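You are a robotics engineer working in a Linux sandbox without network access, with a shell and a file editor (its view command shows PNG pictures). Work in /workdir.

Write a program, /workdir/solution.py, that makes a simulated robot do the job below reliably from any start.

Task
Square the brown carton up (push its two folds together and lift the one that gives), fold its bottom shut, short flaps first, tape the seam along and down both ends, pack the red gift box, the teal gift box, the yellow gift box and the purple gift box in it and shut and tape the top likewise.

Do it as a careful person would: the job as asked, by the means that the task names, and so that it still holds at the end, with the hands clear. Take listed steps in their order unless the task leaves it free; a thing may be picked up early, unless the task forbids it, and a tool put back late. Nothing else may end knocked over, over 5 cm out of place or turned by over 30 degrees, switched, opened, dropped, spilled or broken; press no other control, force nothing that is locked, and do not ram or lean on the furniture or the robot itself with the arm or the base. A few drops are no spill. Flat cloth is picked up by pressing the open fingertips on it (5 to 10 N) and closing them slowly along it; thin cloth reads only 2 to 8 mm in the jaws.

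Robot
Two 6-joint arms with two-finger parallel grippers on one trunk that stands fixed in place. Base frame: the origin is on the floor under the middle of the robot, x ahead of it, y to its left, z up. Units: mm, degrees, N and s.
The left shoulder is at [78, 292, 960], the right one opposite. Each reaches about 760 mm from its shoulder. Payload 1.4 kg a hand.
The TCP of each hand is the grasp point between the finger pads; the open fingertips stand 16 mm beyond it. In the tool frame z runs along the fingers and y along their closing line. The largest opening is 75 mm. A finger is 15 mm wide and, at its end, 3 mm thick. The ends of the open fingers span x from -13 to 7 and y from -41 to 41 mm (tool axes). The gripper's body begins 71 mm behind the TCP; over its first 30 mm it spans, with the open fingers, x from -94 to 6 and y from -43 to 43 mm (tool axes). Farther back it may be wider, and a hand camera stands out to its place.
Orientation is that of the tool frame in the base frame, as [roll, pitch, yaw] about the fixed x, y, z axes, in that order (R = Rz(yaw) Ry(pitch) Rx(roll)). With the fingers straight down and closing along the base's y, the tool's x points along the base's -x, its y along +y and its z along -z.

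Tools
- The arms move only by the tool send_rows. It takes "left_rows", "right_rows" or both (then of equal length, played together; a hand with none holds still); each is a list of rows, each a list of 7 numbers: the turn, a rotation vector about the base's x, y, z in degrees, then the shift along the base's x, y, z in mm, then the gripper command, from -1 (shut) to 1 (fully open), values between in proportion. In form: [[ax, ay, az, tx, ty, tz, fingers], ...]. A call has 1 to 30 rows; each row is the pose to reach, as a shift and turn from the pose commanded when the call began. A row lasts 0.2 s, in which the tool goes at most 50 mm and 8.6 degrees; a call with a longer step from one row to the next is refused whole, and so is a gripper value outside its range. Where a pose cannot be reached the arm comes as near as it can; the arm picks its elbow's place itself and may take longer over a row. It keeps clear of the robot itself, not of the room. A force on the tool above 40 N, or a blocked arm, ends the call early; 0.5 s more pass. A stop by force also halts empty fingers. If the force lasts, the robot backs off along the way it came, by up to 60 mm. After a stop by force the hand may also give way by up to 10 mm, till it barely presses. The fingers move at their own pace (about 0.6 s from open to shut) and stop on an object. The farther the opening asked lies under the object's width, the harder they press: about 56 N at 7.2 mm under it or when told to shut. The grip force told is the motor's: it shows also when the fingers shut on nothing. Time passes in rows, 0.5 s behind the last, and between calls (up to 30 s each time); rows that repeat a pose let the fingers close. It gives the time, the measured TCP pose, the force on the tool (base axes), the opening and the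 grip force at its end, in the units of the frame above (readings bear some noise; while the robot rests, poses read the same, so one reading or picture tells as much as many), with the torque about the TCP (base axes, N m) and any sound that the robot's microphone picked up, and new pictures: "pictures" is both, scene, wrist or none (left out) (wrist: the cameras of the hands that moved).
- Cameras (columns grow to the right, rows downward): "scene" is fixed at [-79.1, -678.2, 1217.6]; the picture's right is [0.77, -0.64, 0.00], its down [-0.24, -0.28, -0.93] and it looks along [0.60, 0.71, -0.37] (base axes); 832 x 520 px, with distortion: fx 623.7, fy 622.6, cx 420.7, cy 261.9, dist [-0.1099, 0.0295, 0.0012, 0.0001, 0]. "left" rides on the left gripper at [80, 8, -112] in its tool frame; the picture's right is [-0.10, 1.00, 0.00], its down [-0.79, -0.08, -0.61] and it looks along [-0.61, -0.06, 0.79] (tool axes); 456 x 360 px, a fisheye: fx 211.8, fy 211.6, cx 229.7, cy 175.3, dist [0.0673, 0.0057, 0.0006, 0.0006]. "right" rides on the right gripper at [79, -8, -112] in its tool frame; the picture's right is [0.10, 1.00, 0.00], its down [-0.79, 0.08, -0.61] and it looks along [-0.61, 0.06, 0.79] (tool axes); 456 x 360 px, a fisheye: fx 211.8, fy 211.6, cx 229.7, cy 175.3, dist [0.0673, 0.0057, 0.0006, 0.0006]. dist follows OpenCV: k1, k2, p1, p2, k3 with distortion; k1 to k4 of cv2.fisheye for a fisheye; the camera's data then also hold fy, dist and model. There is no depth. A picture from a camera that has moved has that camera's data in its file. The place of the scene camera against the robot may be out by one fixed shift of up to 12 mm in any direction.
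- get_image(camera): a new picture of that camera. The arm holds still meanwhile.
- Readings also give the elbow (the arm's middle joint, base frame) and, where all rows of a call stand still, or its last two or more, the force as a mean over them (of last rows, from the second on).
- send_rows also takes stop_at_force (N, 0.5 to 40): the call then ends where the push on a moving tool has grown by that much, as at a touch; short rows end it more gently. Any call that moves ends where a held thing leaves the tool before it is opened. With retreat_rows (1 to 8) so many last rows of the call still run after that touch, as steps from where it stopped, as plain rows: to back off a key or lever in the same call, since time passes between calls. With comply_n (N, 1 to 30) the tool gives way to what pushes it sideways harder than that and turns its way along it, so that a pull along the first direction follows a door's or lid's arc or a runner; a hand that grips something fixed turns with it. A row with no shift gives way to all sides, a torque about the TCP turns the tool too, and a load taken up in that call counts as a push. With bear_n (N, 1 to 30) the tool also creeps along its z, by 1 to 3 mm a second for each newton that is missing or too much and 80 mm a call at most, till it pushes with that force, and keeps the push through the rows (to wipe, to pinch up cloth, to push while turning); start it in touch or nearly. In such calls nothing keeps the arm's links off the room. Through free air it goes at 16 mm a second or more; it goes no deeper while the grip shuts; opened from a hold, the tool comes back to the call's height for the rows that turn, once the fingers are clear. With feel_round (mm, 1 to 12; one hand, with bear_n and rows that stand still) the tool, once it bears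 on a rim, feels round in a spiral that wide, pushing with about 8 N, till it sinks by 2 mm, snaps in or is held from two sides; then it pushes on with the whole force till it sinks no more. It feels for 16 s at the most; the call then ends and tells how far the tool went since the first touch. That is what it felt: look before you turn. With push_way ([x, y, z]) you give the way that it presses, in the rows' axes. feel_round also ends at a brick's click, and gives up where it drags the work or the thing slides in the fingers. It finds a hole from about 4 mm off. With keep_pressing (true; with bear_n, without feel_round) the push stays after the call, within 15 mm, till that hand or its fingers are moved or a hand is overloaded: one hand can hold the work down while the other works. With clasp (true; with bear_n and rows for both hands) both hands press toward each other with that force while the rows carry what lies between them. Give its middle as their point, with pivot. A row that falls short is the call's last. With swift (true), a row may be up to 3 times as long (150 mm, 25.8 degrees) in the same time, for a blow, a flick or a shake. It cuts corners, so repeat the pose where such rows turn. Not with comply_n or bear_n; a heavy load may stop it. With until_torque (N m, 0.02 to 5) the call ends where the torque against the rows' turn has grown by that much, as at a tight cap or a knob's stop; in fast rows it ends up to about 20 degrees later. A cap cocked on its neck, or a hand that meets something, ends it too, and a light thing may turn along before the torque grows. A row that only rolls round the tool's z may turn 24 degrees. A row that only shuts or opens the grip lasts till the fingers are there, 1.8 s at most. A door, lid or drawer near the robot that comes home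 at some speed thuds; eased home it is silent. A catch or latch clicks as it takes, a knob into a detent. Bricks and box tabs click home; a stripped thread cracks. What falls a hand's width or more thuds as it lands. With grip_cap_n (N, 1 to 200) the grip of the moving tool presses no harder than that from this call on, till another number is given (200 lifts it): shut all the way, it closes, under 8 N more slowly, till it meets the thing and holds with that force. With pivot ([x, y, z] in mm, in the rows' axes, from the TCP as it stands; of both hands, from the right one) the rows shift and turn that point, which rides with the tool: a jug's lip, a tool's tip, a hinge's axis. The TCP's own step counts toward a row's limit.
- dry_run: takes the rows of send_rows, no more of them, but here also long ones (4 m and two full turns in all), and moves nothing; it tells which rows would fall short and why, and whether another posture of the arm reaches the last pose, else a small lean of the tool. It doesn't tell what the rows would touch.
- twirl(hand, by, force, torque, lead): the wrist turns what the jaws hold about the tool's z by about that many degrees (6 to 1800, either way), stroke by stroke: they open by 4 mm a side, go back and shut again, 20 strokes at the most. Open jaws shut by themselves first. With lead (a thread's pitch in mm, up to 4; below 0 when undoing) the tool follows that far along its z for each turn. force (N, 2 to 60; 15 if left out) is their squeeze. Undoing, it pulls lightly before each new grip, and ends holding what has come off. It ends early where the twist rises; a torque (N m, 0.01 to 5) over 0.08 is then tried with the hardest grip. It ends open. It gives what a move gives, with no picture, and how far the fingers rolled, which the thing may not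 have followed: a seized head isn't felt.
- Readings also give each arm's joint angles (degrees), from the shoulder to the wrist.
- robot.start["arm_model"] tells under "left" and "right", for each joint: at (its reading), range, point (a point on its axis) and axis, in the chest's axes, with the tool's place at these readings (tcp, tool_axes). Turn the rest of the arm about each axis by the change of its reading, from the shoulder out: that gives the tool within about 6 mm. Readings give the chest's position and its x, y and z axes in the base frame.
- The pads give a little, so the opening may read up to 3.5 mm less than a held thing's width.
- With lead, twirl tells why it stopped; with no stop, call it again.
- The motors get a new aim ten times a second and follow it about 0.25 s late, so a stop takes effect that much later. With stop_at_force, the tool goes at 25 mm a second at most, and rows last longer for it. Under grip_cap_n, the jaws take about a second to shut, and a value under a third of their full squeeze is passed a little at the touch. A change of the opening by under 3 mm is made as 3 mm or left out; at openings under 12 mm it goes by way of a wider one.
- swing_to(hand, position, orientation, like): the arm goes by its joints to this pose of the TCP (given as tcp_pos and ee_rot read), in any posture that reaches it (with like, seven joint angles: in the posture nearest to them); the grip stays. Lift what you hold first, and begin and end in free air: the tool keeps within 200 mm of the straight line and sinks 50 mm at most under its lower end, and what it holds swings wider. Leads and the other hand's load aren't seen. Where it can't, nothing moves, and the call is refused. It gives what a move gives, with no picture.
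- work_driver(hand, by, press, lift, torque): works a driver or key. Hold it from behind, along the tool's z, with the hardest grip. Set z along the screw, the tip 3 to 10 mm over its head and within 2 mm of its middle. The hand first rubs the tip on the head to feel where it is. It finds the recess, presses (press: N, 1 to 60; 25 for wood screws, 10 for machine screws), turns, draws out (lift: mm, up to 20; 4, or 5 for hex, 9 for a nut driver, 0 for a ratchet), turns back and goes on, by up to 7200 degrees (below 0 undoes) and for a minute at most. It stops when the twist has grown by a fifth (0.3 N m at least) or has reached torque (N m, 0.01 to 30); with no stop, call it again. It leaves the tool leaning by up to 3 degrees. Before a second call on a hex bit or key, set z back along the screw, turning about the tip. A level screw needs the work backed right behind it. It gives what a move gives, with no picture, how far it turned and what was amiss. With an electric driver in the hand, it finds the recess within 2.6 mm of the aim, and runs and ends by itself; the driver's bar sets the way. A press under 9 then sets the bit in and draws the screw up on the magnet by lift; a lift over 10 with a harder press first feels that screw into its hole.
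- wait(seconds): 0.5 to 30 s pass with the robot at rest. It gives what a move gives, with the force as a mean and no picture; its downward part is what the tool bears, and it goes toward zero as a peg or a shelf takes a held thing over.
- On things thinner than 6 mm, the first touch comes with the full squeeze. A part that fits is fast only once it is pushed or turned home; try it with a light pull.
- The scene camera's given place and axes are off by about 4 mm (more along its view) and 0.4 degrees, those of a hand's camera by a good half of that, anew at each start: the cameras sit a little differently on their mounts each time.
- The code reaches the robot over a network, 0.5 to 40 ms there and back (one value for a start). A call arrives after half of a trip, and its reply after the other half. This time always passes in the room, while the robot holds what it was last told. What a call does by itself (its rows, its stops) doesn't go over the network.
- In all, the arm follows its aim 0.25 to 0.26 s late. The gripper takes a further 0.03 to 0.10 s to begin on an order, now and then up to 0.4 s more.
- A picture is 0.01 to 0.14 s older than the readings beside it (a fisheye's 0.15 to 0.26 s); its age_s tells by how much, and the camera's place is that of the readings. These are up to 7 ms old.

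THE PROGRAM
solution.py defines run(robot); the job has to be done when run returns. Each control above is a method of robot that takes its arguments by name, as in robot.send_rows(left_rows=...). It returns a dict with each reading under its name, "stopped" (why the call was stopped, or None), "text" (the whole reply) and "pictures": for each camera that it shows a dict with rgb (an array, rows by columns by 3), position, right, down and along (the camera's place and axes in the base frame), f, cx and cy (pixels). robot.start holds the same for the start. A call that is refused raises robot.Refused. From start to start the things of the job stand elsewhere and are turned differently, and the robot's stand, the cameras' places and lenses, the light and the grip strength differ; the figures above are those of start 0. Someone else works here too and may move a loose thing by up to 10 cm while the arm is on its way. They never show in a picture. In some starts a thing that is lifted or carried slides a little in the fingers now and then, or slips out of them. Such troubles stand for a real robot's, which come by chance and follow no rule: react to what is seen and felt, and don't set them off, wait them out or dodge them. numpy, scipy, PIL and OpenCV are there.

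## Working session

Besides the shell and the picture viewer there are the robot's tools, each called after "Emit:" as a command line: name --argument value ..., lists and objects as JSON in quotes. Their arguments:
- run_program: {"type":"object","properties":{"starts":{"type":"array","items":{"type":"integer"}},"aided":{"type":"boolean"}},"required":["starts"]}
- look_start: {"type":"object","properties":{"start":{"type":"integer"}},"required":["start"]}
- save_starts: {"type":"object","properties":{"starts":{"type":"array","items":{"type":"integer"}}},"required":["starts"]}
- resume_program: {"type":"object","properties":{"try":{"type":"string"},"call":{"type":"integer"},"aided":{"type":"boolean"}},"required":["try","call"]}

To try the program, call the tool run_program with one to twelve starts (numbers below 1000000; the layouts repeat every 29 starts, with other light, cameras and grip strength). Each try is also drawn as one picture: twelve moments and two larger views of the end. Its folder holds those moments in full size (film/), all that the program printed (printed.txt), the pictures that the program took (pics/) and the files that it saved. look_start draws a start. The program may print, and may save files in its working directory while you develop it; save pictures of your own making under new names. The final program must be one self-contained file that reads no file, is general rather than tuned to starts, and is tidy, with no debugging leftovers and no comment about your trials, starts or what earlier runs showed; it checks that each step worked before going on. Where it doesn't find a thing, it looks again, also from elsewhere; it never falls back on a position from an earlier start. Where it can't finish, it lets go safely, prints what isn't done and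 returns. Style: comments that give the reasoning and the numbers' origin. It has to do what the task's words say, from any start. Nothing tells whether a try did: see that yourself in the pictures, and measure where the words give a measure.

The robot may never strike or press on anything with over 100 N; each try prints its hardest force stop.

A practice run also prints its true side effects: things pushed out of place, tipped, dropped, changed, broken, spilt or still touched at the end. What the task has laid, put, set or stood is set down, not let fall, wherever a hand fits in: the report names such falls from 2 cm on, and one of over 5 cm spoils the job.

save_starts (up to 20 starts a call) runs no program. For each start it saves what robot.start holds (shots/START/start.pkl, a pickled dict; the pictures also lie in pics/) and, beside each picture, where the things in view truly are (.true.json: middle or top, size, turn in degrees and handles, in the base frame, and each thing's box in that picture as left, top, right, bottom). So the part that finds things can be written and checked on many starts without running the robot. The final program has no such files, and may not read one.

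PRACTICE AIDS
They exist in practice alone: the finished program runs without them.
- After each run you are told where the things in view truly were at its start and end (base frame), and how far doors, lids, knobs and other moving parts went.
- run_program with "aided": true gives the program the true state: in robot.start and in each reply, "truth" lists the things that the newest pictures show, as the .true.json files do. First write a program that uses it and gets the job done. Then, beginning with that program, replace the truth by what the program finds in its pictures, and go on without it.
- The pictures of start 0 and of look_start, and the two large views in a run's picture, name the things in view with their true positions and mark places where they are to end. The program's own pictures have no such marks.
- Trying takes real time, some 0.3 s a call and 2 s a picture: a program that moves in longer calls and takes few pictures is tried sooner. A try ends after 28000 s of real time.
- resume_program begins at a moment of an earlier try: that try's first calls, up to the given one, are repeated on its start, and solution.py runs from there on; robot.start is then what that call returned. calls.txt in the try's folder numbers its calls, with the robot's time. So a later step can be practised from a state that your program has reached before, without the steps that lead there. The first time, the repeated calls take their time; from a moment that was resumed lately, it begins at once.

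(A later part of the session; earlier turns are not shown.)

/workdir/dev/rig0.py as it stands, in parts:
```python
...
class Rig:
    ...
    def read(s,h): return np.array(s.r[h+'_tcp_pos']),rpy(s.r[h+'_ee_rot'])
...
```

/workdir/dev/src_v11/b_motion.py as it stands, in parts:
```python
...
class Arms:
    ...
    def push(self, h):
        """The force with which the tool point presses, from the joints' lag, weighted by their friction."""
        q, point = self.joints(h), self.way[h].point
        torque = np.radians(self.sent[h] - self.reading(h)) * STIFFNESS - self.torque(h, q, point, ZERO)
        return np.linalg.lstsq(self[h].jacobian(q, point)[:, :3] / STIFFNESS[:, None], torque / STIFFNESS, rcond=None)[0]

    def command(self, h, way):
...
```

```bash
cd /workdir; sed -n 378,470p solution.py; grep -n "\.push(" src/* dev/harness.py
```

```text
class Arms:
    """Moves the hands in true coordinates.

    The joints are springs, so a push is made by aiming each joint beyond its place by torque over
    stiffness. What friction and sag leave over is learnt from the readings as the move goes on."""

    def __init__(self, robot):
        self.robot, self.reply = robot, robot.start
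        self.model = {h: Arm(h, tilt=-1.2) for h in SIDE}
        self.nudge = {h: ZERO for h in SIDE}  # true place minus the model's, from a close look in this posture
        self.opening = {h: self.reply[h + "_opening"] for h in SIDE}
        self.heard = ""
        self.sent, self.way, self.learnt, self.held = {}, {}, {}, dict.fromkeys(SIDE, NOTHING)
        for h in SIDE:
            self.take_stock(h)

    def __getitem__(self, h):
        return self.model[h]

    def reading(self, h):
        R = Rotation.from_euler("xyz", self.reply[h + "_ee_rot"], degrees=True).as_matrix()
        return TOLD[h].inverse(np.array(self.reply[h + "_tcp_pos"]), R)[0]

    def joints(self, h):
        read, way = self.reading(h), self.way[h]
        q = read + self[h].beyond(read, self.torque(h, read, way.point, way.force))
        q[0] -= 0.15 * np.tanh((self.sent[h][0] - read[0]) / 0.2)  # no weight takes up the first joint's play
        return q

    def pose(self, h):
        p, R = self[h].forward(self.joints(h))
        return p + self.nudge[h], R

    def at(self, h):
        p, R = self.pose(h)
        return p + R @ self.way[h].point

    def width(self, h):
        return self.reply[h + "_opening"]

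    def body(self, h, q=None, opening=None):
        return self[h].body(self.joints(h) if q is None else q, self.width(h) if opening is None else opening, [self.held[h].balls])

    def along(self, h, ways):
        """The arm's bodies at all these ways, as one."""
        joints = [self.solve(h, way)[0] for way in ways]
        return np.concatenate([self[h].body(q, way.opening or self.opening[h], [self.held[h].balls], self[h].lag(q, way.point, way.force))
                               for q, way in zip(joints, ways)])

    def solve(self, h, way):
        return self[h].inverse(way.at - way.R @ way.point - self.nudge[h], way.R)

    def take_stock(self, h):
        self.sent[h], self.learnt[h], self.way[h] = self.reading(h), np.zeros(6), Way(ZERO, DOWN)
        self.way[h] = Way(*self.pose(h), point=ZERO)

    def torque(self, h, q, point, force):
        held = self.held[h]
        return self[h].jacobian(q, point)[:, :3] @ force + self[h].jacobian(q, held.centre)[:, 2] * held.weight

    def push(self, h):
        """The force with which the tool point presses, from the joints' lag, weighted by their friction."""
        q, point = self.joints(h), self.way[h].point
        torque = np.radians(self.sent[h] - self.reading(h)) * STIFFNESS - self.torque(h, q, point, ZERO)
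        return np.linalg.lstsq(self[h].jacobian(q, point)[:, :3] / STIFFNESS[:, None], torque / STIFFNESS, rcond=None)[0]

    def command(self, h, way):
        q, margin = self.solve(h, way)
        if margin < -8:
            raise Trouble(f"a place is out of the {h} hand's reach")
        torque = self.torque(h, q, way.point, way.force)
        lag = np.degrees(torque / STIFFNESS) + self.learnt[h]
        twist = np.radians(lag) @ self[h].jacobian(q, ZERO)
        lag /= max(1, norm(twist[:3]) * 1000 / MAX_LAG[0], np.degrees(norm(twist[3:])) / MAX_LAG[1])
        return np.clip(q - self[h].beyond(q, torque) + lag, LOW + 1, HIGH - 1)

    def take(self, reply):
        self.reply = reply
        self.heard += str(reply.get("heard", ""))

    def listen(self):
        """The sounds since this was last asked."""
        heard, self.heard = self.heard, ""
        return heard

    def lost(self, h):
        return self.width(h) < 0.6 * self.held[h].width - 1

    def play(self, tracks, **options):
        """Send {hand: rows of six joint angles and the opening}."""
        for first in range(0, max(map(len, tracks.values())), 30):
dev/harness.py:28:        out.append(f"{h[0]}{I(b.local(s.at(h)) if b else s.at(h))} e{I(L(s.at(h)-w.at))} F{I(L(s.push(h)))} o{s.width(h):.0f}"+lagtxt(s,h))
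```

```bash
cd /workdir; python3 - <<'EOF'
import re
p='src/b_motion.py'; s=open(p).read()
a=s.index('    def push(self, h):'); b=s.index('    def command(self, h, way):')
body=s[a:b]; open(p,'w').write(s[:a]+s[b:])
import textwrap
open('dev/harness.py','a').write('\n\n'+textwrap.dedent(body).replace('def push(','def _push(')+'Arms.push=_push\n')
EOF
python3 dev/build.py final; sed -n 1,380p solution.py
```

```text
"""Squares a flat carton up, folds and tapes its bottom, packs four gift boxes, and shuts and tapes its top.

The arms are soft and their readings are off by degrees. So the program first calibrates arms and
cameras on pictures of the flat carton, and then works with its own model of the arms, in true
coordinates. Things are found by fitting the outlines of cuboids to the pictures.

Job.to_do() tells from the last look which step is next. Each step chooses its hands' orientations
for the places as they are, checks its grips and contacts, and is followed by a new look. After
trouble the hands back off and put down what they carry, and the job goes on from what is seen.

Sizes of things are measured in pictures, and forces and springback on the things themselves.
"""

from collections import Counter, namedtuple
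from functools import lru_cache, partial
from itertools import product

import cv2
import numpy as np
from scipy.spatial.transform import Rotation

# ---------------------------------------------------------------- geometry (mm, degrees, N)

X, Y, Z = np.eye(3)
ZERO = np.zeros(3)
TABLE = 740.0


class Trouble(Exception):
    """A step did not go as planned."""


def sind(a):
    return np.sin(np.radians(a))


def cosd(a):
    return np.cos(np.radians(a))


def norm(v):
    return np.linalg.norm(v, axis=-1)


def unit(v):
    v = np.asarray(v, float)
    return v / norm(v)[..., None]


def wrap(a, period=360):
    return (a + period / 2) % period - period / 2


def angle(a, b):
    return np.degrees(np.arccos(np.clip((unit(a) * unit(b)).sum(-1), -1, 1)))


def heading(v):
    return np.degrees(np.arctan2(v[1], v[0]))


def turn(rotvec):
    return Rotation.from_rotvec(rotvec, degrees=True).as_matrix()


def rotvec(R):
    return Rotation.from_matrix(R).as_rotvec(degrees=True)


def about(axis, a):
    """Turn about the base's axis number 0, 1 or 2; a may be an array."""
    i, j = (axis + 1) % 3, (axis + 2) % 3
    R = np.zeros(np.shape(a) + (3, 3))
    R[..., axis, axis] = 1
    R[..., i, i] = R[..., j, j] = cosd(a)
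    R[..., j, i], R[..., i, j] = sind(a), -sind(a)
    return R


def yawed(a):
    return about(2, a)


def frame(z, x):
    """The orientation with this z axis whose x axis comes nearest to x."""
    z = unit(z)
    x = unit(x - z * np.dot(x, z))
    return np.array([x, np.cross(z, x), z]).T


def between(a, b, f):
    return a + (b - a) * f


def ease(f):
    f = np.clip(f, 0, 1)
    return f * f * (3 - 2 * f)


def shortfall(value, want):
    return np.maximum(0, want - value) ** 2


def apart(p, yaw, q, other_yaw):
    """How much two places differ, with a degree counting as 3 mm."""
    return max(norm(p[:2] - q[:2]), 3 * abs(wrap(yaw - other_yaw)))


class Guess:
    """Numbers to be fitted to pictures, believed to lie within `spread` of where they start."""

    def __init__(self, value, spread):
        self.value, self.mean, self.spread = (np.array(v, float) for v in (value, value, spread))


class Block:
    """A cuboid, for keeping clear of things."""

    def __init__(self, centre, axes, size):
        self.centre, self.axes, self.half = np.array(centre, float), axes, np.array(size) / 2
        self.top = self.centre[2] + np.abs(axes[2]) @ self.half

    def distance(self, columns):
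        centre, axes, half = (v.astype(columns.dtype) for v in (self.centre, self.axes, self.half))
        d = np.abs(axes.T @ (columns - centre[:, None])) - half[:, None]
        return np.sqrt((np.maximum(d, 0) ** 2).sum(0)) + np.minimum(d.max(0), 0)


# ---------------------------------------------------------------- the arms' model

# Links and ranges as robot.start["arm_model"] gives them; its third joint is a dummy.
SIDE = {"left": -1, "right": 1}
OTHER = {"left": "right", "right": "left"}
LOW = np.array([-148, -88, 20, -88, 2, -118.0])  # the elbow is straight at 14
HIGH = np.array([173, 118, 175, 88, 178, 118.0])
UPPER_ARM, FOREARM, WRIST = np.array([0, 0, 264.0]), np.array([-60, 0, 245.0]), np.array([0.25, 0, 74.26])
HAND = np.array([44, 0, 166.0])  # from the last joint to the TCP
TIP = np.array([0, 0, 16.0])
DOWN = np.diag([-1.0, 1, -1])
ALOFT = 2000

# The motors are springs (N m per radian: their torque over their lag). Behind the motors, unseen by
# the readings, the gears give way (degrees per N m) and have play (degrees), as the cameras show.
STIFFNESS = np.array([80, 80, 80, 10, 10, 10.0])
GIVE = np.array([0.057, 0.057, 0.057, 0.4, 0.4, 0.4])
PLAY = np.array([0, 0, 0, 0.13, 0.16, 0])


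@lru_cache
def hand_balls(h, opening):
    """The hand as balls (x, y, z, radius) in the tool frame, fingertips first.

    The fingers are wedges with a hollow -x side that thicken from 3 to 25 mm; then come the
    gripper's plate, its motor, and the camera on its bracket."""
    balls = []
    for z, back, thick in ((13, -6, 3), (4, -12, 4), (-6, -19, 7), (-16, -27, 10), (-29, -37, 16), (-42, -50, 22), (-57, -78, 25)):
        r = max(thick / 2, 3)
        across = np.linspace(back, 6 - r, int((6 - r - back) / max(1.3 * r, 7)) + 1 + (z < 10))
        balls += [(x, s * (opening + thick) / 2, z, r) for x in across for s in (-1, 1)]
    balls += [(x, y, -78, 11) for x in (-84, -64, -44, -24, -4) for y in (-34, 0, 34)] + [(-82, 0, -96, 14)]
    balls += [(-44, 0, z, 31) for z in (-108, -137, -166)]
    balls += [(5, 0, -130, 12), (30, 0, -135, 12), (55, 0, -135, 12), (86, -8 * SIDE[h], -120, 20)]
    return np.array(balls, float)


TIPS, FINGERS = 12, len(hand_balls("left", 0)) - 23  # balls of the last 25 mm, and of the whole fingers


def clearance(balls, blocks, enough=60.0):
    """Least distance of each set of balls from the blocks, up to `enough`."""
    flat = balls.reshape(-1, 4).T.astype(np.float32)
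    least = np.full(flat.shape[1], enough, np.float32)
    for block in blocks:
        close = np.flatnonzero(flat[2] - flat[3] < block.top + enough)
        least[close] = np.minimum(least[close], block.distance(flat[:3, close]) - flat[3, close])
    return least.reshape(balls.shape[:-1]).min(-1).astype(float)


def dots(points):
    """Points as balls of no size."""
    return np.concatenate([points, np.zeros(points.shape[:-1] + (1,))], -1)


def floor_room(points, blocks):
    """Least distance of each set of points on the table from the blocks, of which even a thin board counts as a wall."""
    return clearance(dots(points), [Block(b.centre, b.axes, 2 * b.half + 200 * (b.axes[2, 2] > 0.99) * Z) for b in blocks])


def gap(a, b):
    """Least distance between two bodies; the thin fingertips are left out."""
    if a.ndim > b.ndim and len(a) > 1 and a.size * b.shape[-2] > 8e6:  # in parts, to save memory
        return np.concatenate([gap(part, b) for part in np.array_split(a, 2)])
    a, b = (v[..., v.reshape(-1, *v.shape[-2:])[0, :, 3] >= 5, :] for v in (a, b))
    a, b = ((v - [400, 0, 950, 0]).astype(np.float32) for v in (a, b))
    square = a[..., :3] @ np.swapaxes(-2 * b[..., :3], -1, -2)
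    square += (a[..., :, None, :3] ** 2).sum(-1) + 1
    square += (b[..., None, :, :3] ** 2).sum(-1)
    return ((np.sqrt(square) - a[..., :, None, 3]).min(-2) - b[..., 3]).min(-1).astype(float)


def spread_orientations():
    """Tool orientations 5 degrees apart in direction (down to slightly up) and 12 in roll."""
    k = np.arange(900) + 0.5
    z, a = k / 720 - 1, k * 137.508
    directions = np.c_[np.sqrt(1 - z * z) * cosd(a), np.sqrt(1 - z * z) * sind(a), z]
    return np.concatenate([frame(d, np.array([-1, 0, -1.01])) @ yawed(np.arange(0, 360, 12)) for d in directions])


ORIENTATIONS = spread_orientations()
JITTER = turn(np.random.default_rng(0).normal(0, 3.5, (200, 3)) * (np.arange(200) > 0)[:, None])

# A place on a planned path: where the tool point is, how the hand has turned since the path's
# start, the blocks to keep clear of there (all of the hand, and all but its fingers), and its push.
Stop = namedtuple("Stop", "at turn blocks near opening force", defaults=(np.eye(3), (), (), 0, ZERO))
# Orientations for a path, best first. `moments` has, for each stop, the joint angles, their lag and the opening.
Choice = namedtuple("Choice", "R cost room moments variant")


class Arm:
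    """An arm's kinematics. `mounting` is its shoulder's shift, and its tilt about x and y."""

    def __init__(self, hand, tilt=0.0):
        self.hand, self.side = hand, SIDE[hand]
        self.mounting = Guess([0, 0, 0, 0, tilt], [4, 4, 5, 0.5, 0.6])
        self.offset = Guess(np.zeros(6), [0.8, 0.8, 0.8, 3.5, 1.5, 3.5])  # true joint angles minus readings

    def shoulder(self):
        """Its place and axes. A shift makes up for the wrist's offset: the TCP is never read far wrong."""
        *shift, roll, pitch = self.mounting.value
        return np.array([60 + 4.4 * self.offset.value[3], -300.0 * self.side, 960]) + shift, about(0, roll) @ about(1, pitch)

    def chain(self, q):
        """For joint angles (..., 6): points on the joints, their axes, the TCP and its orientation."""
        s, (origin, tilt) = self.side, self.shoulder()
        base = tilt @ yawed(s * q[..., 0])
        upper, fore, wrist = (base @ about(1, q[..., 1:k].sum(-1)) for k in (2, 3, 4))
        R = wrist @ about(0, s * (q[..., 4] - 90)) @ yawed(s * q[..., 5])
        links = [0 * base[..., 0], 20.26 * base[..., 0], upper @ UPPER_ARM, fore @ FOREARM, wrist @ WRIST, 0 * base[..., 0]]
        points = origin + np.cumsum(np.stack(links, -2), -2)
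        axes = np.stack([s * base[..., 2]] + [base[..., 1]] * 3 + [s * wrist[..., 0], s * R[..., 2]], -2)
        return points, axes, points[..., 5, :] + R @ HAND, R

    def forward(self, q):
        return self.chain(q)[2:]

    def inverse(self, p, R):
        """Joint angles for TCP poses, and how far they stay from the limits (below 0: out of reach)."""
        s, (origin, tilt) = self.side, self.shoulder()
        c = (p - R @ HAND - origin) @ tilt
        swing = np.degrees(np.arctan2(c[..., 1], c[..., 0]))
        M = yawed(-swing) @ tilt.T @ R
        pitch = wrap(np.degrees(np.arctan2(M[..., 0, 2], M[..., 2, 2])) - 110) + 110
        w = about(1, pitch) @ WRIST
        out, up = np.hypot(c[..., 0], c[..., 1]) - 20.26 - w[..., 0], c[..., 2] - w[..., 2]
        a, b, d = norm(UPPER_ARM), norm(FOREARM), np.hypot(out, up)
        bend = np.arccos(np.clip((d * d - a * a - b * b) / (2 * a * b), -1, 1))
        lift = np.degrees(np.arctan2(out, up) - np.arctan2(b * np.sin(bend), a + b * np.cos(bend)))
        elbow = np.degrees(bend + np.arctan2(-FOREARM[0], FOREARM[2]))
        lean = -np.degrees(np.arcsin(np.clip(M[..., 1, 2], -1, 1)))
        roll = np.degrees(np.arctan2(M[..., 1, 0], M[..., 1, 1]))
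        q = np.stack([s * swing, lift, elbow, pitch - lift - elbow, 90 + s * lean, s * roll], -1)
        read = q - self.offset.value
        return q, np.minimum(np.minimum(read - LOW, HIGH - read).min(-1), (a + b - d) / 2)

    def jacobian(self, q, point):
        """Motion of a tool point (m) and turn of the tool per radian of each joint, one joint a row."""
        points, axes, p, R = self.chain(q)
        return np.concatenate([np.cross(axes, (p + R @ point)[..., None, :] - points) / 1000, axes], -1)

    def lag(self, q, point, force):
        """How far the joints have to aim ahead for a tool point to push with this force."""
        return np.degrees(self.jacobian(q, point)[..., :3] @ force / STIFFNESS)

    def beyond(self, q, torque=0):
        """How far the joints stand beyond their readings while the motors add this torque."""
        points, axes, p, R = self.chain(q)
        weights = ((2, (points[1] + points[2]) / 2, 11.8), (3, (points[2] + points[3]) / 2, 9.8),  # (joints that bear it, centre, N)
                   (5, points[4], 4.9), (6, p + R @ [-35, 0, -110], 7.8))
        load = sum(np.cross(axes, points - centre)[:, 2] * weight / 1000 * (np.arange(6) < k) for k, centre, weight in weights) - torque
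        return self.offset.value + GIVE * load + PLAY * np.tanh(load / 0.03)

    def balls(self, q, opening=0, held=()):
        """Hand, held thing and arm as balls (..., n, 4) in the base frame."""
        points, axes, p, R = self.chain(q)
        hand = np.vstack([hand_balls(self.hand, opening), *held])
        _, root, elbow, wrist, last, _ = np.moveaxis(points, -2, 0)
        motor = self.side * axes[..., 4, :]
        # The forearm sets out from a housing beside the elbow.
        housing = elbow + 0.09 * (wrist - elbow) + 0.175 * np.cross(wrist - elbow, axes[..., 1, :])
        arm = [last - 72 * motor, last - 40 * motor, (last + wrist) / 2]
        arm += [between(wrist, housing, f) for f in np.arange(6) / 5] + [between(elbow, root, f) for f in (0, 0.25, 0.5)]
        centres = np.concatenate([p[..., None, :] + hand[:, :3] @ np.swapaxes(R, -1, -2), np.stack(arm, -2)], -2)
        radii = np.r_[hand[:, 3], 35, 33, 46, 52, 39, 39, 39, 39, 80, 62, 38, 38]  # the room that dry_run asks for between the arms
        return np.concatenate([centres, np.broadcast_to(radii[:, None], centres.shape[:-1] + (1,))], -1)

    def body(self, q, opening=0, held=(), lag=0):
        """The balls twice: where they are, and where the robot, which keeps its arms apart, aims them.

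        The second set is put ALOFT, where it can meet only the other arm's."""
        believed = TOLD[self.hand].balls(q - self.offset.value + lag, opening)
        return np.concatenate([self.balls(q, opening, held), believed + [0, 0, ALOFT, 0]], -2)

    def bodies(self, moments):
        return np.stack([self.body(m[:, :6], m[0, 12], (), m[:, 6:12]).astype(np.float32) for m in moments.swapaxes(0, 1)], 1)

    def rank(self, stops, prefer, among=ORIENTATIONS, point=TIP, opening=0, want=12, other=None, keep=800):
        """Orientations for a path, best first: liked by prefer, well in reach and clear of things."""
        cost = prefer(among)
        among, cost = among[cost < cost.min() + 200], cost[cost < cost.min() + 200]
        solved = [self.inverse(s.at - s.turn @ among @ point, s.turn @ among) for s in stops]
        margin = np.min([m for _, m in solved], 0)
        cost = cost + shortfall(margin, 16) / 15 + 5 * shortfall(margin, 7)
        best = np.argsort(cost)[:keep]
        moments = np.stack([np.c_[q[best], self.lag(q[best], point, s.force), np.full(len(best), s.opening or opening)]
                            for s, (q, _) in zip(stops, solved)], 1)
        balls = self.bodies(moments)
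        room = np.min([np.minimum(clearance(balls[:, k, TIPS:], s.blocks), clearance(balls[:, k, FINGERS:], s.near))
                       for k, s in enumerate(stops)], 0)
        if other is not None:
            room = np.minimum(room, gap(balls, other).min(1) - 12)
        cost = cost[best] + shortfall(room, want) / 8
        order = np.argsort(cost)
        return Choice(among[best][order], cost[order], np.minimum(room, margin[best] - 4)[order], moments[order], np.zeros(len(order)))

    def choose(self, stops, prefer, **options):
        """The best orientation, sought more finely, and its room."""
        rough = self.rank(stops, prefer, **options)
        fine = self.rank(stops, prefer, **dict(options, among=JITTER @ rough.R[0]))
        return fine.R[0], fine.room[0]


TOLD = {h: Arm(h) for h in SIDE}  # the arms as the robot itself reckons them


def merged(rankings):
    """One ranking from {variant of the path: its ranking}."""
    fields = [np.concatenate(f) for f in zip(*(r._replace(variant=r.variant + v) for v, r in rankings.items()))]
    order = np.argsort(fields[1])
    return Choice(*(f[order] for f in fields))


def choose_both(arms, left, right, want=28):
    """From two rankings over paths played together, the best pair that keeps the arms apart."""
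    best, tried = (np.inf,), []
    lefts = arms["left"].bodies(left.moments[left.cost < left.cost[0] + 60])
    for j, cost in enumerate(right.cost):
        count = np.searchsorted(left.cost[:len(lefts)], best[0] - cost)
        if not count or len(tried) == 25:
            break
        if all(right.variant[j] != right.variant[k] or norm(rotvec(right.R[j] @ right.R[k].T)) > 11 for k in tried):
            tried.append(j)
            apart = gap(lefts[:count], arms["right"].bodies(right.moments[[j]])[0]).min(1)
            total = left.cost[:count] + cost + shortfall(apart, want) / 8
            best = min(best, (total.min(), total.argmin(), j, apart[total.argmin()]))
    _, i, j, apart = best
    if min(left.room[i], right.room[j], apart - 12) < -3:
        raise Trouble("the two hands find no room to work together")
    return {"left": left.R[i], "right": right.R[j]}, {"left": left.variant[i], "right": right.variant[j]}


# ---------------------------------------------------------------- moving the arms

# Where a hand is to be: its tool point `point` at `at`, turned as R, with the jaws `opening` mm
# apart (None: as they are), pushing with `force`.
Way = namedtuple("Way", "at R opening force point", defaults=(None, ZERO, TIP))
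# What a hand holds: its width in the jaws, and, in the tool frame, its balls and its weight's centre.
Held = namedtuple("Held", "width balls centre weight", defaults=(ZERO, 0.0))
NOTHING = Held(0, np.zeros((0, 4)))
PLATE = Block((50, 0, 865), np.eye(3), (250, 870, 90))  # it carries the arms
ROOM = [Block((700, 0, TABLE - 100), np.eye(3), (1000, 3000, 200)), PLATE,
        Block((400, 530, 1000), np.eye(3), (2000, 200, 2000))]  # the room's left wall
MAX_LAG = (84, 16.5)  # a hand that trails its aim by over 100 mm or 20 degrees counts as blocked


def together(moments):
    """[{hand: way}, ...] -> {hand: [way, ...]}"""
    return {h: [m[h] for m in moments] for h in moments[0]}


class Arms:
```

```bash
cd /workdir; sed -n 455,800p solution.py
```

```text
        """The sounds since this was last asked."""
        heard, self.heard = self.heard, ""
        return heard

    def lost(self, h):
        return self.width(h) < 0.6 * self.held[h].width - 1

    def play(self, tracks, **options):
        """Send {hand: rows of six joint angles and the opening}."""
        for first in range(0, max(map(len, tracks.values())), 30):
            rows = {}
            for h, track in tracks.items():
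                part = track[first:first + 30]
                (p0, R0), (p, R) = TOLD[h].forward(self.sent[h]), TOLD[h].forward(part[:, :6])
                rows[h + "_rows"] = np.c_[rotvec(R @ R0.T), p - p0, np.clip(part[:, 6] / 37.5 - 1, -1, 1)].tolist()
                self.sent[h], self.opening[h] = part[-1, :6], part[-1, 6]
            try:
                self.take(self.robot.send_rows(**rows, pictures="none", **options))
                reason = self.reply["stopped"] or next((key for key in self.reply if "out of reach" in key), None)
            except self.robot.Refused as refusal:
                reason = f"refused: {refusal}"
            if reason:
                self.regain()
                raise Trouble(f"a move was cut short: {reason}")
            if any(map(self.lost, SIDE)):
                raise Trouble("a thing has slipped out of the fingers")

    def regain(self):
        """Rows count from the robot's own aim, which a stop changes; swing_to sets it to a known one."""
        for h in SIDE:
            self.take_stock(h)
        for h in SIDE:
            p, R = TOLD[h].forward(self.sent[h])
            try:
                self.take(self.robot.swing_to(hand=h, position=p.tolist(), like=np.insert(self.sent[h], 2, 0).tolist(),
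                                              orientation=Rotation.from_matrix(R).as_euler("xyz", degrees=True).tolist()))
            except self.robot.Refused:
                continue

    def rows_between(self, h, a, b, pace):
        (p0, R0), (p1, R1) = TOLD[h].forward(a), TOLD[h].forward(b)
        return int(max(norm(p1 - p0) / pace, norm(rotvec(R1 @ R0.T)) / min(pace / 2, 6.5), np.abs(b - a).max() / 9)) + 1

    def go(self, paths, pace=15, learn=0.0, free=None, slack=14, dwell=1, **options):
        """Straight moves through {hand: way or list of ways}, `pace` mm a row.

        Afterwards the share `learn` of the miss is added to later aims, except along free[hand],
        the direction in which the thing touched sets the place. Friction alone leaves some 5 mm:
        a miss of over `slack` means that something is in the way."""
        paths = {h: [w] if isinstance(w, Way) else w for h, w in paths.items()}
        tracks = {h: [] for h in paths}
        last = {h: self.sent[h] for h in paths}
        for goals in zip(*paths.values()):
            goals = dict(zip(paths, goals))
            count = max(self.rows_between(h, last[h], self.command(h, w), pace) for h, w in goals.items())
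            for h, b in goals.items():
                a = self.way[h]
                a = a._replace(at=a.at + a.R @ (b.point - a.point), point=b.point)
                jump, spin = last[h] - self.command(h, a), rotvec(b.R @ a.R.T)
                if b.opening is not None:
                    self.opening[h] = b.opening
                for f in np.arange(1, count + 1) / count:
                    way = b._replace(at=a.at + f * (b.at - a.at), R=turn(f * spin) @ a.R, force=a.force + f * (b.force - a.force))
                    last[h] = self.command(h, way) + (1 - f) * jump
                    tracks[h].append([*last[h], self.opening[h]])
                self.way[h] = b
        self.play({h: np.array(t + t[-1:] * dwell) for h, t in tracks.items()}, **options)
        for h in paths if learn else ():
            way, normal = self.way[h], (free or {}).get(h, ZERO)
            miss = way.at - self.at(h)
            miss = miss - normal * (miss @ normal)
            ahead = unit(way.force + 1e-9) * min(0, miss @ unit(way.force + 1e-9)) * way.force.any()  # what is pushed gave way early
            if norm(miss - ahead) > slack:
                raise Trouble(f"something is in the {h} hand's way")
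            miss = np.r_[miss / 1000, np.radians(rotvec(way.R @ self.pose(h)[1].T))]
            step = np.linalg.solve(self[h].jacobian(self.joints(h), way.point).T, miss)
            self.learnt[h] = np.clip(self.learnt[h] + learn * np.degrees(step), -9, 9)

    def settle(self, paths, within=2.0, **options):
        """Go, and correct until the hands are where they should be."""
        for _ in range(3):
            self.go(paths, learn=0.85, **options)
            paths = {h: self.way[h] for h in paths}
            if max(norm(w.at - self.at(h)) for h, w in paths.items()) < within:
                break

    def grip(self, ways, widths, force):
        """Shut the jaws, and make sure that what they have is as thick as it should be."""
        self.go({h: w._replace(opening=0) for h, w in ways.items()}, dwell=9, grip_cap_n=force)
        if not all(widths[0] < self.width(h) < widths[1] for h in ways):
            raise Trouble("a grip has missed")

    def back_off(self, h, blocks, most):
        """Draw a hand away from what it touches, by the way that leaves it the most room."""
        way, other = self.way[h], self.body(OTHER[h])

        def room(goal):
            q, margins = zip(*(self.solve(h, way._replace(at=between(way.at, goal, f))) for f in (0.3, 0.6, 1)))
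            balls = self.body(h, np.array(q))
            return clearance(balls, blocks).sum() - shortfall(gap(balls, other), 30).sum() / 5 - 10 * shortfall(min(margins), 2)

        directions = [unit(between(Z, aside, f) + 1e-6) for aside in (-way.R[:, 2], -SIDE[h] * Y) for f in (0, 0.5, 1)]
        self.go({h: way._replace(at=max((way.at + d * most * f for f in (0.2, 0.6, 1) for d in directions), key=room))}, pace=10)

    def rise(self, blocks):
        """Lift both hands together till they are clear of the blocks: straight up, or by the shoulder where the arm can't do that."""
        paths = {h: [self.way[h]] for h in SIDE}
        for _ in range(8):
            joints = {h: self.solve(h, path[-1])[0] for h, path in paths.items()}
            if min(clearance(self.body(h, q), blocks) for h, q in joints.items()) > 15:
                break
            for h, path in paths.items():
                way = path[-1]._replace(at=path[-1].at + 22 * Z)
                p, R = self[h].forward(joints[h] - [0, 3, 0, 0, 0, 0])
                path.append(way if self.solve(h, way)[1] > 4 else Way(p + self.nudge[h], R, point=ZERO))
        self.go(paths, pace=12)

    def relax(self, *hands):
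        for h in hands or SIDE:
            self.learnt[h] = np.zeros(6)

    def wait(self, seconds):
        self.take(self.robot.wait(seconds=seconds))

    def route(self, h, a, b, opening, blocks, other):
        """A path in joint space by two random via points: (cost, least room, its joints)."""
        rng, f = np.random.default_rng(0), np.linspace(0, 1, 9)[1:, None]

        def judge(vias):
            knots = np.concatenate([np.broadcast_to(a, vias[:, :1].shape), vias, np.broadcast_to(b, vias[:, :1].shape)], 1)
            q = (knots[:, :-1, None] + f * np.diff(knots, axis=1)[:, :, None]).reshape(len(vias), -1, 6)
            balls = self.body(h, q, opening)
            room = np.minimum(clearance(balls, blocks), gap(balls, other) - 10)
            stride = norm(np.diff(knots, axis=1) * [1.5, 1.5, 1.5, 0.6, 0.6, 0.5])  # the first three joints swing the hand farthest
            cost = ((shortfall(room, 30) / 60 + shortfall(room, 8) + 1) * np.repeat(stride + 3, 8, 1)).sum(1)
            k = cost.argmin()
            return cost[k], room[k].min(), vias[k], knots[k], room[k]

        straight = a + np.outer([1 / 3, 2 / 3], b - a)
        raised = [np.array([a, b]) + [0, -lift, 0, 0, 0, 0] for lift in (6, 12, 20, 30)]
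        best = judge(straight[None])
        if best[1] < 25:
            best = judge(np.clip([straight, *raised], LOW + 4, HIGH - 4))
            for spread in (16, 12, 8, 6, 4, 25, 12, 6):
                if spread == 25 and best[1] > 8:
                    break
                noise = rng.normal(0, spread, (40, 2, 6)) * (np.arange(40) > 0)[:, None, None]
                tauter = between(best[2], straight, rng.choice([0, 0, 0.5, 1], (16, 2, 6)))  # a detour is to be no wider than it must
                best = judge(np.clip([*best[2] + noise, *tauter], LOW + 4, HIGH - 4))
        return best[0], best[1] - min(max(best[4][-1], 0), self.room(h, a, opening, blocks, other), 6), best[3]

    def room(self, h, q, opening, blocks, other):
        balls = self.body(h, q, opening)
        return min(clearance(balls, blocks), gap(balls, other) - 10)

    def travel(self, goals, blocks, pace=42):
        """Free moves to {hand: way} that keep clear of the blocks and of the other arm."""
        self.relax(*goals)
        self.nudge.update(dict.fromkeys(goals, ZERO))
        start = {h: self.joints(h) for h in SIDE}
        end = {h: np.clip(self.solve(h, w)[0], LOW + 2, HIGH - 2) for h, w in goals.items()}
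        wide = {h: self.width(h) if w.opening is None else w.opening for h, w in goals.items()}
        plans = []
        for order in {tuple(goals), tuple(goals)[::-1]} if len(goals) > 1 else [tuple(goals)]:
            now, plan = dict(start), {}
            for h in order:
                plan[h] = self.route(h, start[h], end[h], wide[h], blocks, self.body(OTHER[h], now[OTHER[h]]))
                now[h] = end[h]
            plans.append(plan)
        plan = min(plans, key=lambda p: (sum(r[0] for r in p.values()), tuple(p)))
        if min(r[1] for r in plan.values()) < -4:
            raise Trouble("no free way for the hands")
        tracks = {}
        for h, (_, _, knots) in plan.items():
            self.way[h] = goals[h]
            knots = [self.sent[h]] + [self.command(h, Way(*self[h].forward(q), point=ZERO)) for q in (*knots[1:3], end[h])]
            legs = [np.linspace(a, b, self.rows_along(h, a, b, pace) + 1)[1:] for a, b in zip(knots, knots[1:])]
            opening = self.opening[h] if goals[h].opening is None else goals[h].opening
            pause = 3 if opening < self.opening[h] - 5 else 0  # the jaws shut before they set off
            track = np.vstack(knots[:1] * pause + legs + [knots[-1]])
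            tracks[h] = np.c_[track, np.full(len(track), opening)]
        if len(tracks) == 2:  # both at once where that keeps them apart too
            count = max(map(len, tracks.values()))
            both = {h: t[np.minimum(np.arange(count), len(t) - 1)] for h, t in tracks.items()}
            apart = gap(*(self.body(h, t[:, :6] + self[h].offset.value, wide[h]) for h, t in both.items()))
            if apart.min() > min(40, apart[0] - 1, apart[-1] - 1):
                return self.play(both)
        for h, track in tracks.items():
            self.play({h: track})

    def rows_along(self, h, a, b, pace):
        p, R = TOLD[h].forward(np.linspace(a, b, 9))
        spin = norm(rotvec(R[1:] @ np.swapaxes(R[:-1], 1, 2))).max()
        return int(8 * max(norm(np.diff(p, axis=0)).max() / pace, spin / min(pace / 4, 8))) + 1


# ---------------------------------------------------------------- the things of the job

SHORT, LONG = 0, 1
BOARD = 3.5  # thickness of the carton's card
FLAP = 76.4  # from hinge to edge
INSIDE = (150, 220)  # length of the short and the long walls
HALF_HEIGHT = (46.7, 50.7)  # the long walls are taller, so that their flaps lie on the short ones
FLAT = 2.1  # corner angle of the flat carton: the card's thickness keeps it from 0
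SIDES = [(SHORT, -1), (SHORT, 1), (LONG, -1), (LONG, 1)]


class Carton:
    """The carton as a hinged model.

    U runs along the seam, to the right; A points to the end that is worked on; N = A x U points
    away from the robot when it stands, and up when it lies. `corner` is 90 when it is square.
    `flaps` and `under` are the fold angles, in the order of SIDES, at that end and the other."""

    def __init__(self, centre, U, A=Z, corner=90.0, flaps=(0,) * 4, under=(0,) * 4):
        self.centre, self.U, self.A, self.N = np.array(centre, float), U, A, np.cross(A, U)
        self.corner, self.flaps, self.under = corner, flaps, under
        self.axes = np.array([U, self.N, A]).T
        self.yaw, self.upright, self.sealed = heading(U), A[2] > 0.5, under[0] > 45

    @classmethod
    def standing(cls, x, y, yaw, corner=90.0, sealed=False, flaps=(0,) * 4):
        """On its upright flaps, or on its sealed bottom."""
        height = HALF_HEIGHT[LONG] + (BOARD / 2 if sealed else FLAP)
        return cls((x, y, TABLE + height), yawed(yaw)[:, 0], Z, corner, flaps, (90 * sealed,) * 4)

    @classmethod
    def lying(cls, x, y, yaw, corner=90.0, sealed=False):
        """On a long wall, whose middle is at x, y, with the end to work on toward the robot."""
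        U, ahead, _ = yawed(yaw).T
        centre = np.array([x, y, TABLE + BOARD]) + INSIDE[SHORT] / 2 * (U * cosd(corner) + Z * sind(corner))
        return cls(centre, U, -ahead, corner, under=(90 * sealed,) * 4)

    def but(self, **changes):
        return Carton(**{key: changes.get(key, getattr(self, key)) for key in ("centre", "U", "A", "corner", "flaps", "under")})

    def pose(self):
        x, y, _ = self.centre if self.upright else self.wall(LONG, -1)[0]
        return x, y, self.yaw, self.corner, *self.flaps

    def posed(self, x, y, yaw, corner, *flaps):
        return (Carton.standing if self.upright else Carton.lying)(x, y, yaw, corner, self.sealed).but(flaps=flaps)

    def looseness(self):
        """By how much the corner and the flaps may be off."""
        if self.corner < 15:
            return 3 * (self.corner > FLAT), 0, 0, 0, 0
        return 1.5 if self.sealed else 12, *[10 if 10 < f < 80 else 5 for f in self.flaps]

    def point(self, u, n, a):
        """a counts from the short flaps' hinges."""
        return self.centre + self.axes @ [u, n, a + HALF_HEIGHT[SHORT]]

    def local(self, p):
        return (p - self.point(0, 0, 0)) @ self.axes

    def wall(self, kind, sign):
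        """Its middle, its direction and its outward normal."""
        slant = self.U * cosd(self.corner) + self.N * sind(self.corner)
        along, across = (slant, self.U * INSIDE[LONG]) if kind == SHORT else (self.U, slant * INSIDE[SHORT])
        out = sign * unit(across - along * (across @ along))
        return self.centre + sign * across / 2 + out * BOARD / 2, along, out

    def flap(self, kind, sign, fold, end=1):
        """The middle of its hinge, its direction from there, and the normal of its outer face."""
        middle, _, out = self.wall(kind, sign)
        A = end * self.A
        return middle + A * HALF_HEIGHT[kind], A * cosd(fold) - out * sind(fold), out * cosd(fold) + A * sind(fold)

    def panel(self, kind, sign, fold, end=1):
        hinge, outward, normal = self.flap(kind, sign, fold, end)
        return Block(hinge + outward * FLAP / 2, np.array([self.wall(kind, sign)[1], outward, normal]).T, (INSIDE[kind] - 6, FLAP, BOARD))

    def panels(self):
        """{(end, kind, sign): Block}; end 0 is the wall."""
        panels = {}
        for k, (kind, sign) in enumerate(SIDES):
            middle, along, out = self.wall(kind, sign)
            panels[0, kind, sign] = Block(middle, np.array([along, self.A, out]).T, (INSIDE[kind], 2 * HALF_HEIGHT[kind], BOARD))
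            for end, folds in ((1, self.flaps), (-1, self.under)):
                panels[end, kind, sign] = self.panel(kind, sign, folds[k], end)
        return panels

    def blocks(self, *but_for):
        return [block for key, block in self.panels().items() if key not in but_for]

    def faces(self):
        """The blocks as pictures show them: when it lies flat, its dark rims are lost in their shadows."""
        return [Block(b.centre + 1.25 * Z, b.axes, 2 * b.half - [0, 1, 2.5]) if self.corner < 10 else b for b in self.blocks()]

    def hull(self, over=6):
        """One block from the table up to this height over the hinges; if it lies, round all of it."""
        top, section = self.point(0, 0, over), (227 + 150 * abs(cosd(self.corner)), 150 * sind(self.corner) + 7)
        if self.upright:
            return Block((*top[:2], (top[2] + TABLE) / 2), self.axes, (*section, top[2] - TABLE))
        return Block(self.centre, self.axes, (*section, 2 * (HALF_HEIGHT[LONG] + FLAP)))


GIFTS = ("red", "teal", "yellow", "purple")
GIFT = np.array([54, 54, 76.0])
ON_BOARD = TABLE + 8

# Where a gift or the gun is: the middle of its foot, its yaw, and 90 for a gift that lies on its side.
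Place = namedtuple("Place", "foot yaw tipped", defaults=(0,))


def gift_pose(gift, up=0):
    """The middle of its bottom, and its axes."""
    axes = yawed(gift.yaw) @ about(1, gift.tipped)
    return gift.foot + Z * (GIFT[0 if gift.tipped else 2] / 2 + up) - axes[:, 2] * GIFT[2] / 2, axes


def gift_blocks(gift, size=GIFT):
    bottom, axes = gift_pose(gift)
    return [Block(bottom + axes[:, 2] * GIFT[2] / 2, axes, size)]


# The tape gun in its own frame: the origin is the roller's middle, x runs from the handle to the
# nose, y from the roller's side to the roll's. It lies with z up.
ROLL = np.array([-104.5, 57.5, 0])  # middle of the roll of tape, whose radius is 55
ROLLER = 12.5  # radius
GUN_CENTRE, GUN_WEIGHT = np.array([-121, 50, 0.0]), 4.4
GUN_BALLS = np.array([(x, 33, 0, 20) for x in (-281, -251, -221, -191)] + [(-6, 8, z, 20) for z in (-15, 15)]
                     + [(*(ROLL + 28 * yawed(a)[:, 0]), 36) for a in range(0, 360, 60)], float)


def gun_frame(gun):
    """Origin and axes of a lying gun, whose Place is that of its roll."""
    axes = yawed(gun.yaw)
    return gun.foot + Z * 29 - axes @ ROLL, axes


def gun_blocks(gun):
    origin, axes = gun_frame(gun)
    return ([Block(origin + axes @ [-232, 33, 0], axes, (126, 22, 36)), Block(origin + axes @ [-16, 10, 0], axes, (60, 50, 58))]
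            + [Block(origin + axes @ ROLL, axes @ yawed(a), (102, 43, 58)) for a in (0, 45, 90, 135)])


# ---------------------------------------------------------------- pictures

# Colours, with the grey table as white: ranges of the hue (degrees in the plane of log R/G and
# log B/G), of the distance from grey in that plane, and of the brightness over the table's.
COLOURS = {"brown": ((-72, -42), (0.26, 1.5), (0.1, 3)), "tape": ((-72, -48), (0.75, 2.5), (0.1, 3)),
           "red": ((-32, 8), (0.4, 9), (0.1, 3)), "teal": ((155, 205), (0.5, 9), (0.1, 3)),
           "yellow": ((-92, -72), (0.95, 9), (0.2, 3)), "purple": ((32, 80), (0.5, 9), (0.1, 3)),
           "deep yellow": ((-92, -78), (1.3, 9), (0.2, 3)),  # what the carton's shaded inner walls never reach
```

```bash
cd /workdir; python3 -m py_compile solution.py && echo ok; rm -rf dev/src_v11; cp -r src dev/src_v11; cp solution.py dev/final_v2.py; md5sum solution.py
```

```text
ok
c7c7de18422c39d0c8ae6e8aa3f96d8a  solution.py
```

Emit:
run_program --starts '[324,325,326,327,328,329,330,331,332,333]'

```text
start 324: the program ran to its end; ended at 1179 s after 572 calls; force stops 0; side effects: none; picture: runs/107_start324/film.png
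truly, at the start (base frame, mm): red gift box middle [473.0, 218.0, 786.0], turned -156.0 degrees; brown carton inside top [422.0, -104.0, 818.0], turned -94.0 degrees; teal gift box middle [380.0, 183.0, 786.0], turned -163.0 degrees; yellow gift box middle [509.0, 125.0, 786.0], turned -161.0 degrees; purple gift box middle [415.0, 90.0, 786.0], turned -154.0 degrees; gift board middle [444.0, 154.0, 744.0], turned -159.0 degrees; brown carton left bottom flap middle [384.0, -67.0, 748.0], turned to 0.0 degrees (shut 90.0, open 0.0); brown carton front bottom flap middle [378.0, -101.0, 742.0], turned to 0.0 degrees (shut 90.0, open 0.0); brown carton back bottom flap middle [367.0, -251.0, 751.0], turned to 0.0 degrees (shut 90.0, open 0.0); brown carton left wall middle [469.0, -73.0, 748.0], turned to 2.0 degrees (shut 90.0, open 0.0); brown carton right bottom flap middle [369.0, -286.0, 744.0], turned to -0.0 degrees (shut 90.0, open 0.0); brown carton back wall middle [456.0, -257.0, 751.0], turned to 178.0 degrees (shut 90.0, open 0.0); brown carton right wall middle [453.0, -292.0, 744.0], turned to 2.0 degrees (shut 90.0, open 0.0); brown carton left top flap middle [554.0, -79.0, 748.0], turned to 0.0 degrees (shut 90.0, open 0.0); brown carton front top flap middle [555.0, -114.0, 742.0], turned to 0.0 degrees (shut 90.0, open 0.0); brown carton back top flap middle [544.0, -263.0, 751.0], turned to 0.0 degrees (shut 90.0, open 0.0)
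truly, at the end (base frame, mm): brown carton left top flap middle [442.0, -94.0, 839.0], turned to 90.0 degrees (shut 90.0, open 0.0); brown carton back top flap middle [449.0, -179.0, 843.0], turned to 90.2 degrees (shut 90.0, open 0.0); brown carton left wall middle [420.0, -62.0, 792.0], turned to 88.6 degrees (shut 90.0, open 0.0); brown carton back wall middle [417.0, -199.0, 792.0], turned to 91.4 degrees (shut 90.0, open 0.0); brown carton front top flap middle [512.0, -134.0, 843.0], turned to 90.3 degrees (shut 90.0, open 0.0); brown carton right top flap middle [519.0, -219.0, 839.0], turned to 90.5 degrees (shut 90.0, open 0.0); gift board middle [444.0, 154.0, 744.0], turned -159.0 degrees; brown carton back bottom flap middle [449.0, -179.0, 742.0], turned to 90.0 degrees (shut 90.0, open 0.0); brown carton right wall middle [540.0, -251.0, 792.0], turned to 88.6 degrees (shut 90.0, open 0.0)
truly, parts that move: brown carton left bottom flap turns from 90 (shut) to 0 (open) degrees: 0 at the start, 0 to 153.6 on the way, 89.7 at the end; brown carton front bottom flap turns from 90 (shut) to 0 (open) degrees: 0 at the start, -1.2 to 90.4 on the way, 90.3 at the end; brown carton back bottom flap turns from 90 (shut) to 0 (open) degrees: 0 at the start, -11 to 90.5 on the way, 90 at the end; brown carton left wall turns from 90 (shut) to 0 (open) degrees: 2 at the start, 2 to 135 on the way, 88.6 at the end; brown carton right bottom flap turns from 90 (shut) to 0 (open) degrees: -0 at the start, -1.6 to 154.2 on the way, 90 at the end; brown carton back wall turns from 90 (shut) to 0 (open) degrees: 178 at the start, 45 to 178 on the way, 91.4 at the end; brown carton right wall turns from 90 (shut) to 0 (open) degrees: 2 at the start, 2 to 135 on the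 way, 88.6 at the end; brown carton left top flap turns from 90 (shut) to 0 (open) degrees: 0 at the start, 0 to 102.2 on the way, 90 at the end
open the flat carton
open the flat carton
stand it on its end
square it up
fold the bottom's short flaps
fold the bottom's far flap
fold the bottom's near flap
tape the bottom
tape the bottom
tip the carton over
stand it on its bottom
pack the red gift box
pack the red gift box
pack the teal gift box
pack the teal gift box
pack the yellow gift box
pack the yellow gift box
pack the purple gift box
pack the purple gift box
fold the top's short flaps
fold the top's near flap
tape the top
put the tape gun back
Done.

start 325: the program ran to its end; ended at 1147 s after 569 calls; force stops 0; side effects: none; picture: runs/107_start325/film.png
truly, at the start (base frame, mm): red gift box middle [530.0, 226.0, 786.0], turned 163.0 degrees; brown carton inside top [446.0, -85.0, 818.0], turned -101.0 degrees; teal gift box middle [436.0, 260.0, 786.0], turned 156.0 degrees; yellow gift box middle [496.0, 132.0, 786.0], turned 158.0 degrees; purple gift box middle [402.0, 166.0, 786.0], turned 165.0 degrees; gift board middle [466.0, 196.0, 744.0], turned 160.0 degrees; brown carton left bottom flap middle [413.0, -43.0, 748.0], turned to 0.0 degrees (shut 90.0, open 0.0); brown carton front bottom flap middle [403.0, -77.0, 742.0], turned to 0.0 degrees (shut 90.0, open 0.0); brown carton back bottom flap middle [375.0, -224.0, 751.0], turned to 0.0 degrees (shut 90.0, open 0.0); brown carton left wall middle [496.0, -59.0, 748.0], turned to 2.0 degrees (shut 90.0, open 0.0); brown carton back wall middle [462.0, -240.0, 751.0], turned to 178.0 degrees (shut 90.0, open 0.0); brown carton left top flap middle [580.0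, -74.0, 748.0], turned to 0.0 degrees (shut 90.0, open 0.0); brown carton front top flap middle [577.0, -110.0, 742.0], turned to 0.0 degrees (shut 90.0, open 0.0); brown carton back top flap middle [549.0, -257.0, 751.0], turned to 0.0 degrees (shut 90.0, open 0.0)
truly, at the end (base frame, mm): brown carton middle [546.0, -116.0, 792.0], turned -56.0 degrees; brown carton left top flap middle [442.0, -99.0, 839.0], turned to 90.0 degrees (shut 90.0, open 0.0); brown carton back top flap middle [452.0, -183.0, 843.0], turned to 90.2 degrees (shut 90.0, open 0.0); brown carton left wall middle [420.0, -68.0, 792.0], turned to 89.1 degrees (shut 90.0, open 0.0); brown carton back wall middle [420.0, -204.0, 792.0], turned to 90.9 degrees (shut 90.0, open 0.0); brown carton front top flap middle [515.0, -137.0, 843.0], turned to 90.3 degrees (shut 90.0, open 0.0); brown carton right top flap middle [525.0, -221.0, 837.0], turned to 92.5 degrees (shut 90.0, open 0.0); gift board middle [466.0, 196.0, 744.0], turned 160.0 degrees; brown carton right wall middle [546.0, -252.0, 792.0], turned to 89.1 degrees (shut 90.0, open 0.0)
truly, parts that move: brown carton left bottom flap turns from 90 (shut) to 0 (open) degrees: 0 at the start, 0 to 154.1 on the way, 89.7 at the end; brown carton front bottom flap turns from 90 (shut) to 0 (open) degrees: 0 at the start, -1.4 to 90.4 on the way, 90 at the end; brown carton back bottom flap turns from 90 (shut) to 0 (open) degrees: 0 at the start, -9.9 to 90.4 on the way, 90 at the end; brown carton left wall turns from 90 (shut) to 0 (open) degrees: 2 at the start, 2 to 135 on the way, 89.1 at the end; brown carton back wall turns from 90 (shut) to 0 (open) degrees: 178 at the start, 45 to 178 on the way, 90.9 at the end; brown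 carton left top flap turns from 90 (shut) to 0 (open) degrees: 0 at the start, 0 to 102.5 on the way, 90 at the end; brown carton front top flap turns from 90 (shut) to 0 (open) degrees: 0 at the start, -11.2 to 90.3 on the way, 90.3 at the end; brown carton back top flap turns from 90 (shut) to 0 (open) degrees: 0 at the start, 0 to 90.3 on the way, 90.2 at the end
open the flat carton
open the flat carton
stand it on its end
square it up
fold the bottom's short flaps
fold the bottom's far flap
fold the bottom's near flap
tape the bottom
tape the bottom
tip the carton over
stand it on its bottom
pack the red gift box
pack the red gift box
pack the teal gift box
pack the teal gift box
pack the yellow gift box
pack the yellow gift box
pack the purple gift box
pack the purple gift box
fold the top's short flaps
fold the top's near flap
tape the top
put the tape gun back
Done.

start 326: the program ran to its end; ended at 1194 s after 576 calls; force stops 0; side effects: none; picture: runs/107_start326/film.png
truly, at the start (base frame, mm): brown carton middle [430.0, -137.0, 742.0], turned -68.0 degrees; red gift box middle [430.0, 165.0, 786.0], turned -82.0 degrees; brown carton inside top [388.0, -154.0, 818.0], turned -68.0 degrees; teal gift box middle [439.0, 66.0, 786.0], turned -89.0 degrees; yellow gift box middle [530.0, 174.0, 786.0], turned -87.0 degrees; purple gift box middle [538.0, 74.0, 786.0], turned -80.0 degrees; brown carton left bottom flap middle [338.0, -136.0, 748.0], turned to 0.0 degrees (shut 90.0, open 0.0); brown carton front bottom flap middle [347.0, -170.0, 742.0], turned to 0.0 degrees (shut 90.0, open 0.0); brown carton left wall middle [417.0, -104.0, 748.0], turned to 2.0 degrees (shut 90.0, open 0.0); brown carton left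 top flap middle [495.0, -73.0, 748.0], turned to 0.0 degrees (shut 90.0, open 0.0); gift board middle [484.0, 120.0, 744.0], turned -85.0 degrees; brown carton front top flap middle [512.0, -104.0, 742.0], turned to 0.0 degrees (shut 90.0, open 0.0); brown carton back bottom flap middle [403.0, -309.0, 751.0], turned to 0.0 degrees (shut 90.0, open 0.0); brown carton back wall middle [486.0, -276.0, 751.0], turned to 178.0 degrees (shut 90.0, open 0.0); brown carton right bottom flap middle [420.0, -340.0, 744.0], turned to -0.0 degrees (shut 90.0, open 0.0); brown carton right wall middle [499.0, -309.0, 744.0], turned to 2.0 degrees (shut 90.0, open 0.0)
truly, at the end (base frame, mm): brown carton left top flap middle [436.0, -104.0, 839.0], turned to 90.0 degrees (shut 90.0, open 0.0); brown carton back top flap middle [445.0, -187.0, 843.0], turned to 90.2 degrees (shut 90.0, open 0.0); brown carton left wall middle [415.0, -72.0, 792.0], turned to 89.7 degrees (shut 90.0, open 0.0); brown carton back wall middle [413.0, -208.0, 792.0], turned to 90.3 degrees (shut 90.0, open 0.0); brown carton front top flap middle [509.0, -144.0, 843.0], turned to 90.3 degrees (shut 90.0, open 0.0); brown carton right top flap middle [517.0, -227.0, 839.0], turned to 90.7 degrees (shut 90.0, open 0.0); brown carton back bottom flap middle [445.0, -187.0, 742.0], turned to 90.0 degrees (shut 90.0, open 0.0); gift board middle [484.0, 120.0, 744.0], turned -85.0 degrees; brown carton right wall middle [538.0, -259.0, 792.0], turned to 89.7 degrees (shut 90.0, open 0.0)
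truly, parts that move: brown carton left bottom flap turns from 90 (shut) to 0 (open) degrees: 0 at the start, 0 to 150.1 on the way, 89.7 at the end; brown carton front bottom flap turns from 90 (shut) to 0 (open) degrees: 0 at the start, -0.7 to 90.3 on the way, 90.2 at the end; brown carton left wall turns from 90 (shut) to 0 (open) degrees: 2 at the start, 2 to 135 on the way, 89.7 at the end; brown carton left top flap turns from 90 (shut) to 0 (open) degrees: 0 at the start, 0 to 102.3 on the way, 90 at the end; brown carton front top flap turns from 90 (shut) to 0 (open) degrees: 0 at the start, -11.9 to 90.3 on the way, 90.3 at the end; brown carton back bottom flap turns from 90 (shut) to 0 (open) degrees: 0 at the start, -22.2 to 90.4 on the way, 90 at the end; brown carton back wall turns from 90 (shut) to 0 (open) degrees: 178 at the start, 45 to 178 on the way, 90.3 at the end; brown carton right bottom flap turns from 90 (shut) to 0 (open) degrees: -0 at the start, -2.4 to 148.5 on the way, 89.7 at the end
open the flat carton
open the flat carton
stand it on its end
square it up
fold the bottom's short flaps
fold the bottom's far flap
fold the bottom's near flap
tape the bottom
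tape the bottom
tip the carton over
stand it on its bottom
pack the red gift box
pack the red gift box
pack the teal gift box
pack the teal gift box
pack the yellow gift box
pack the yellow gift box
pack the purple gift box
pack the purple gift box
fold the top's short flaps
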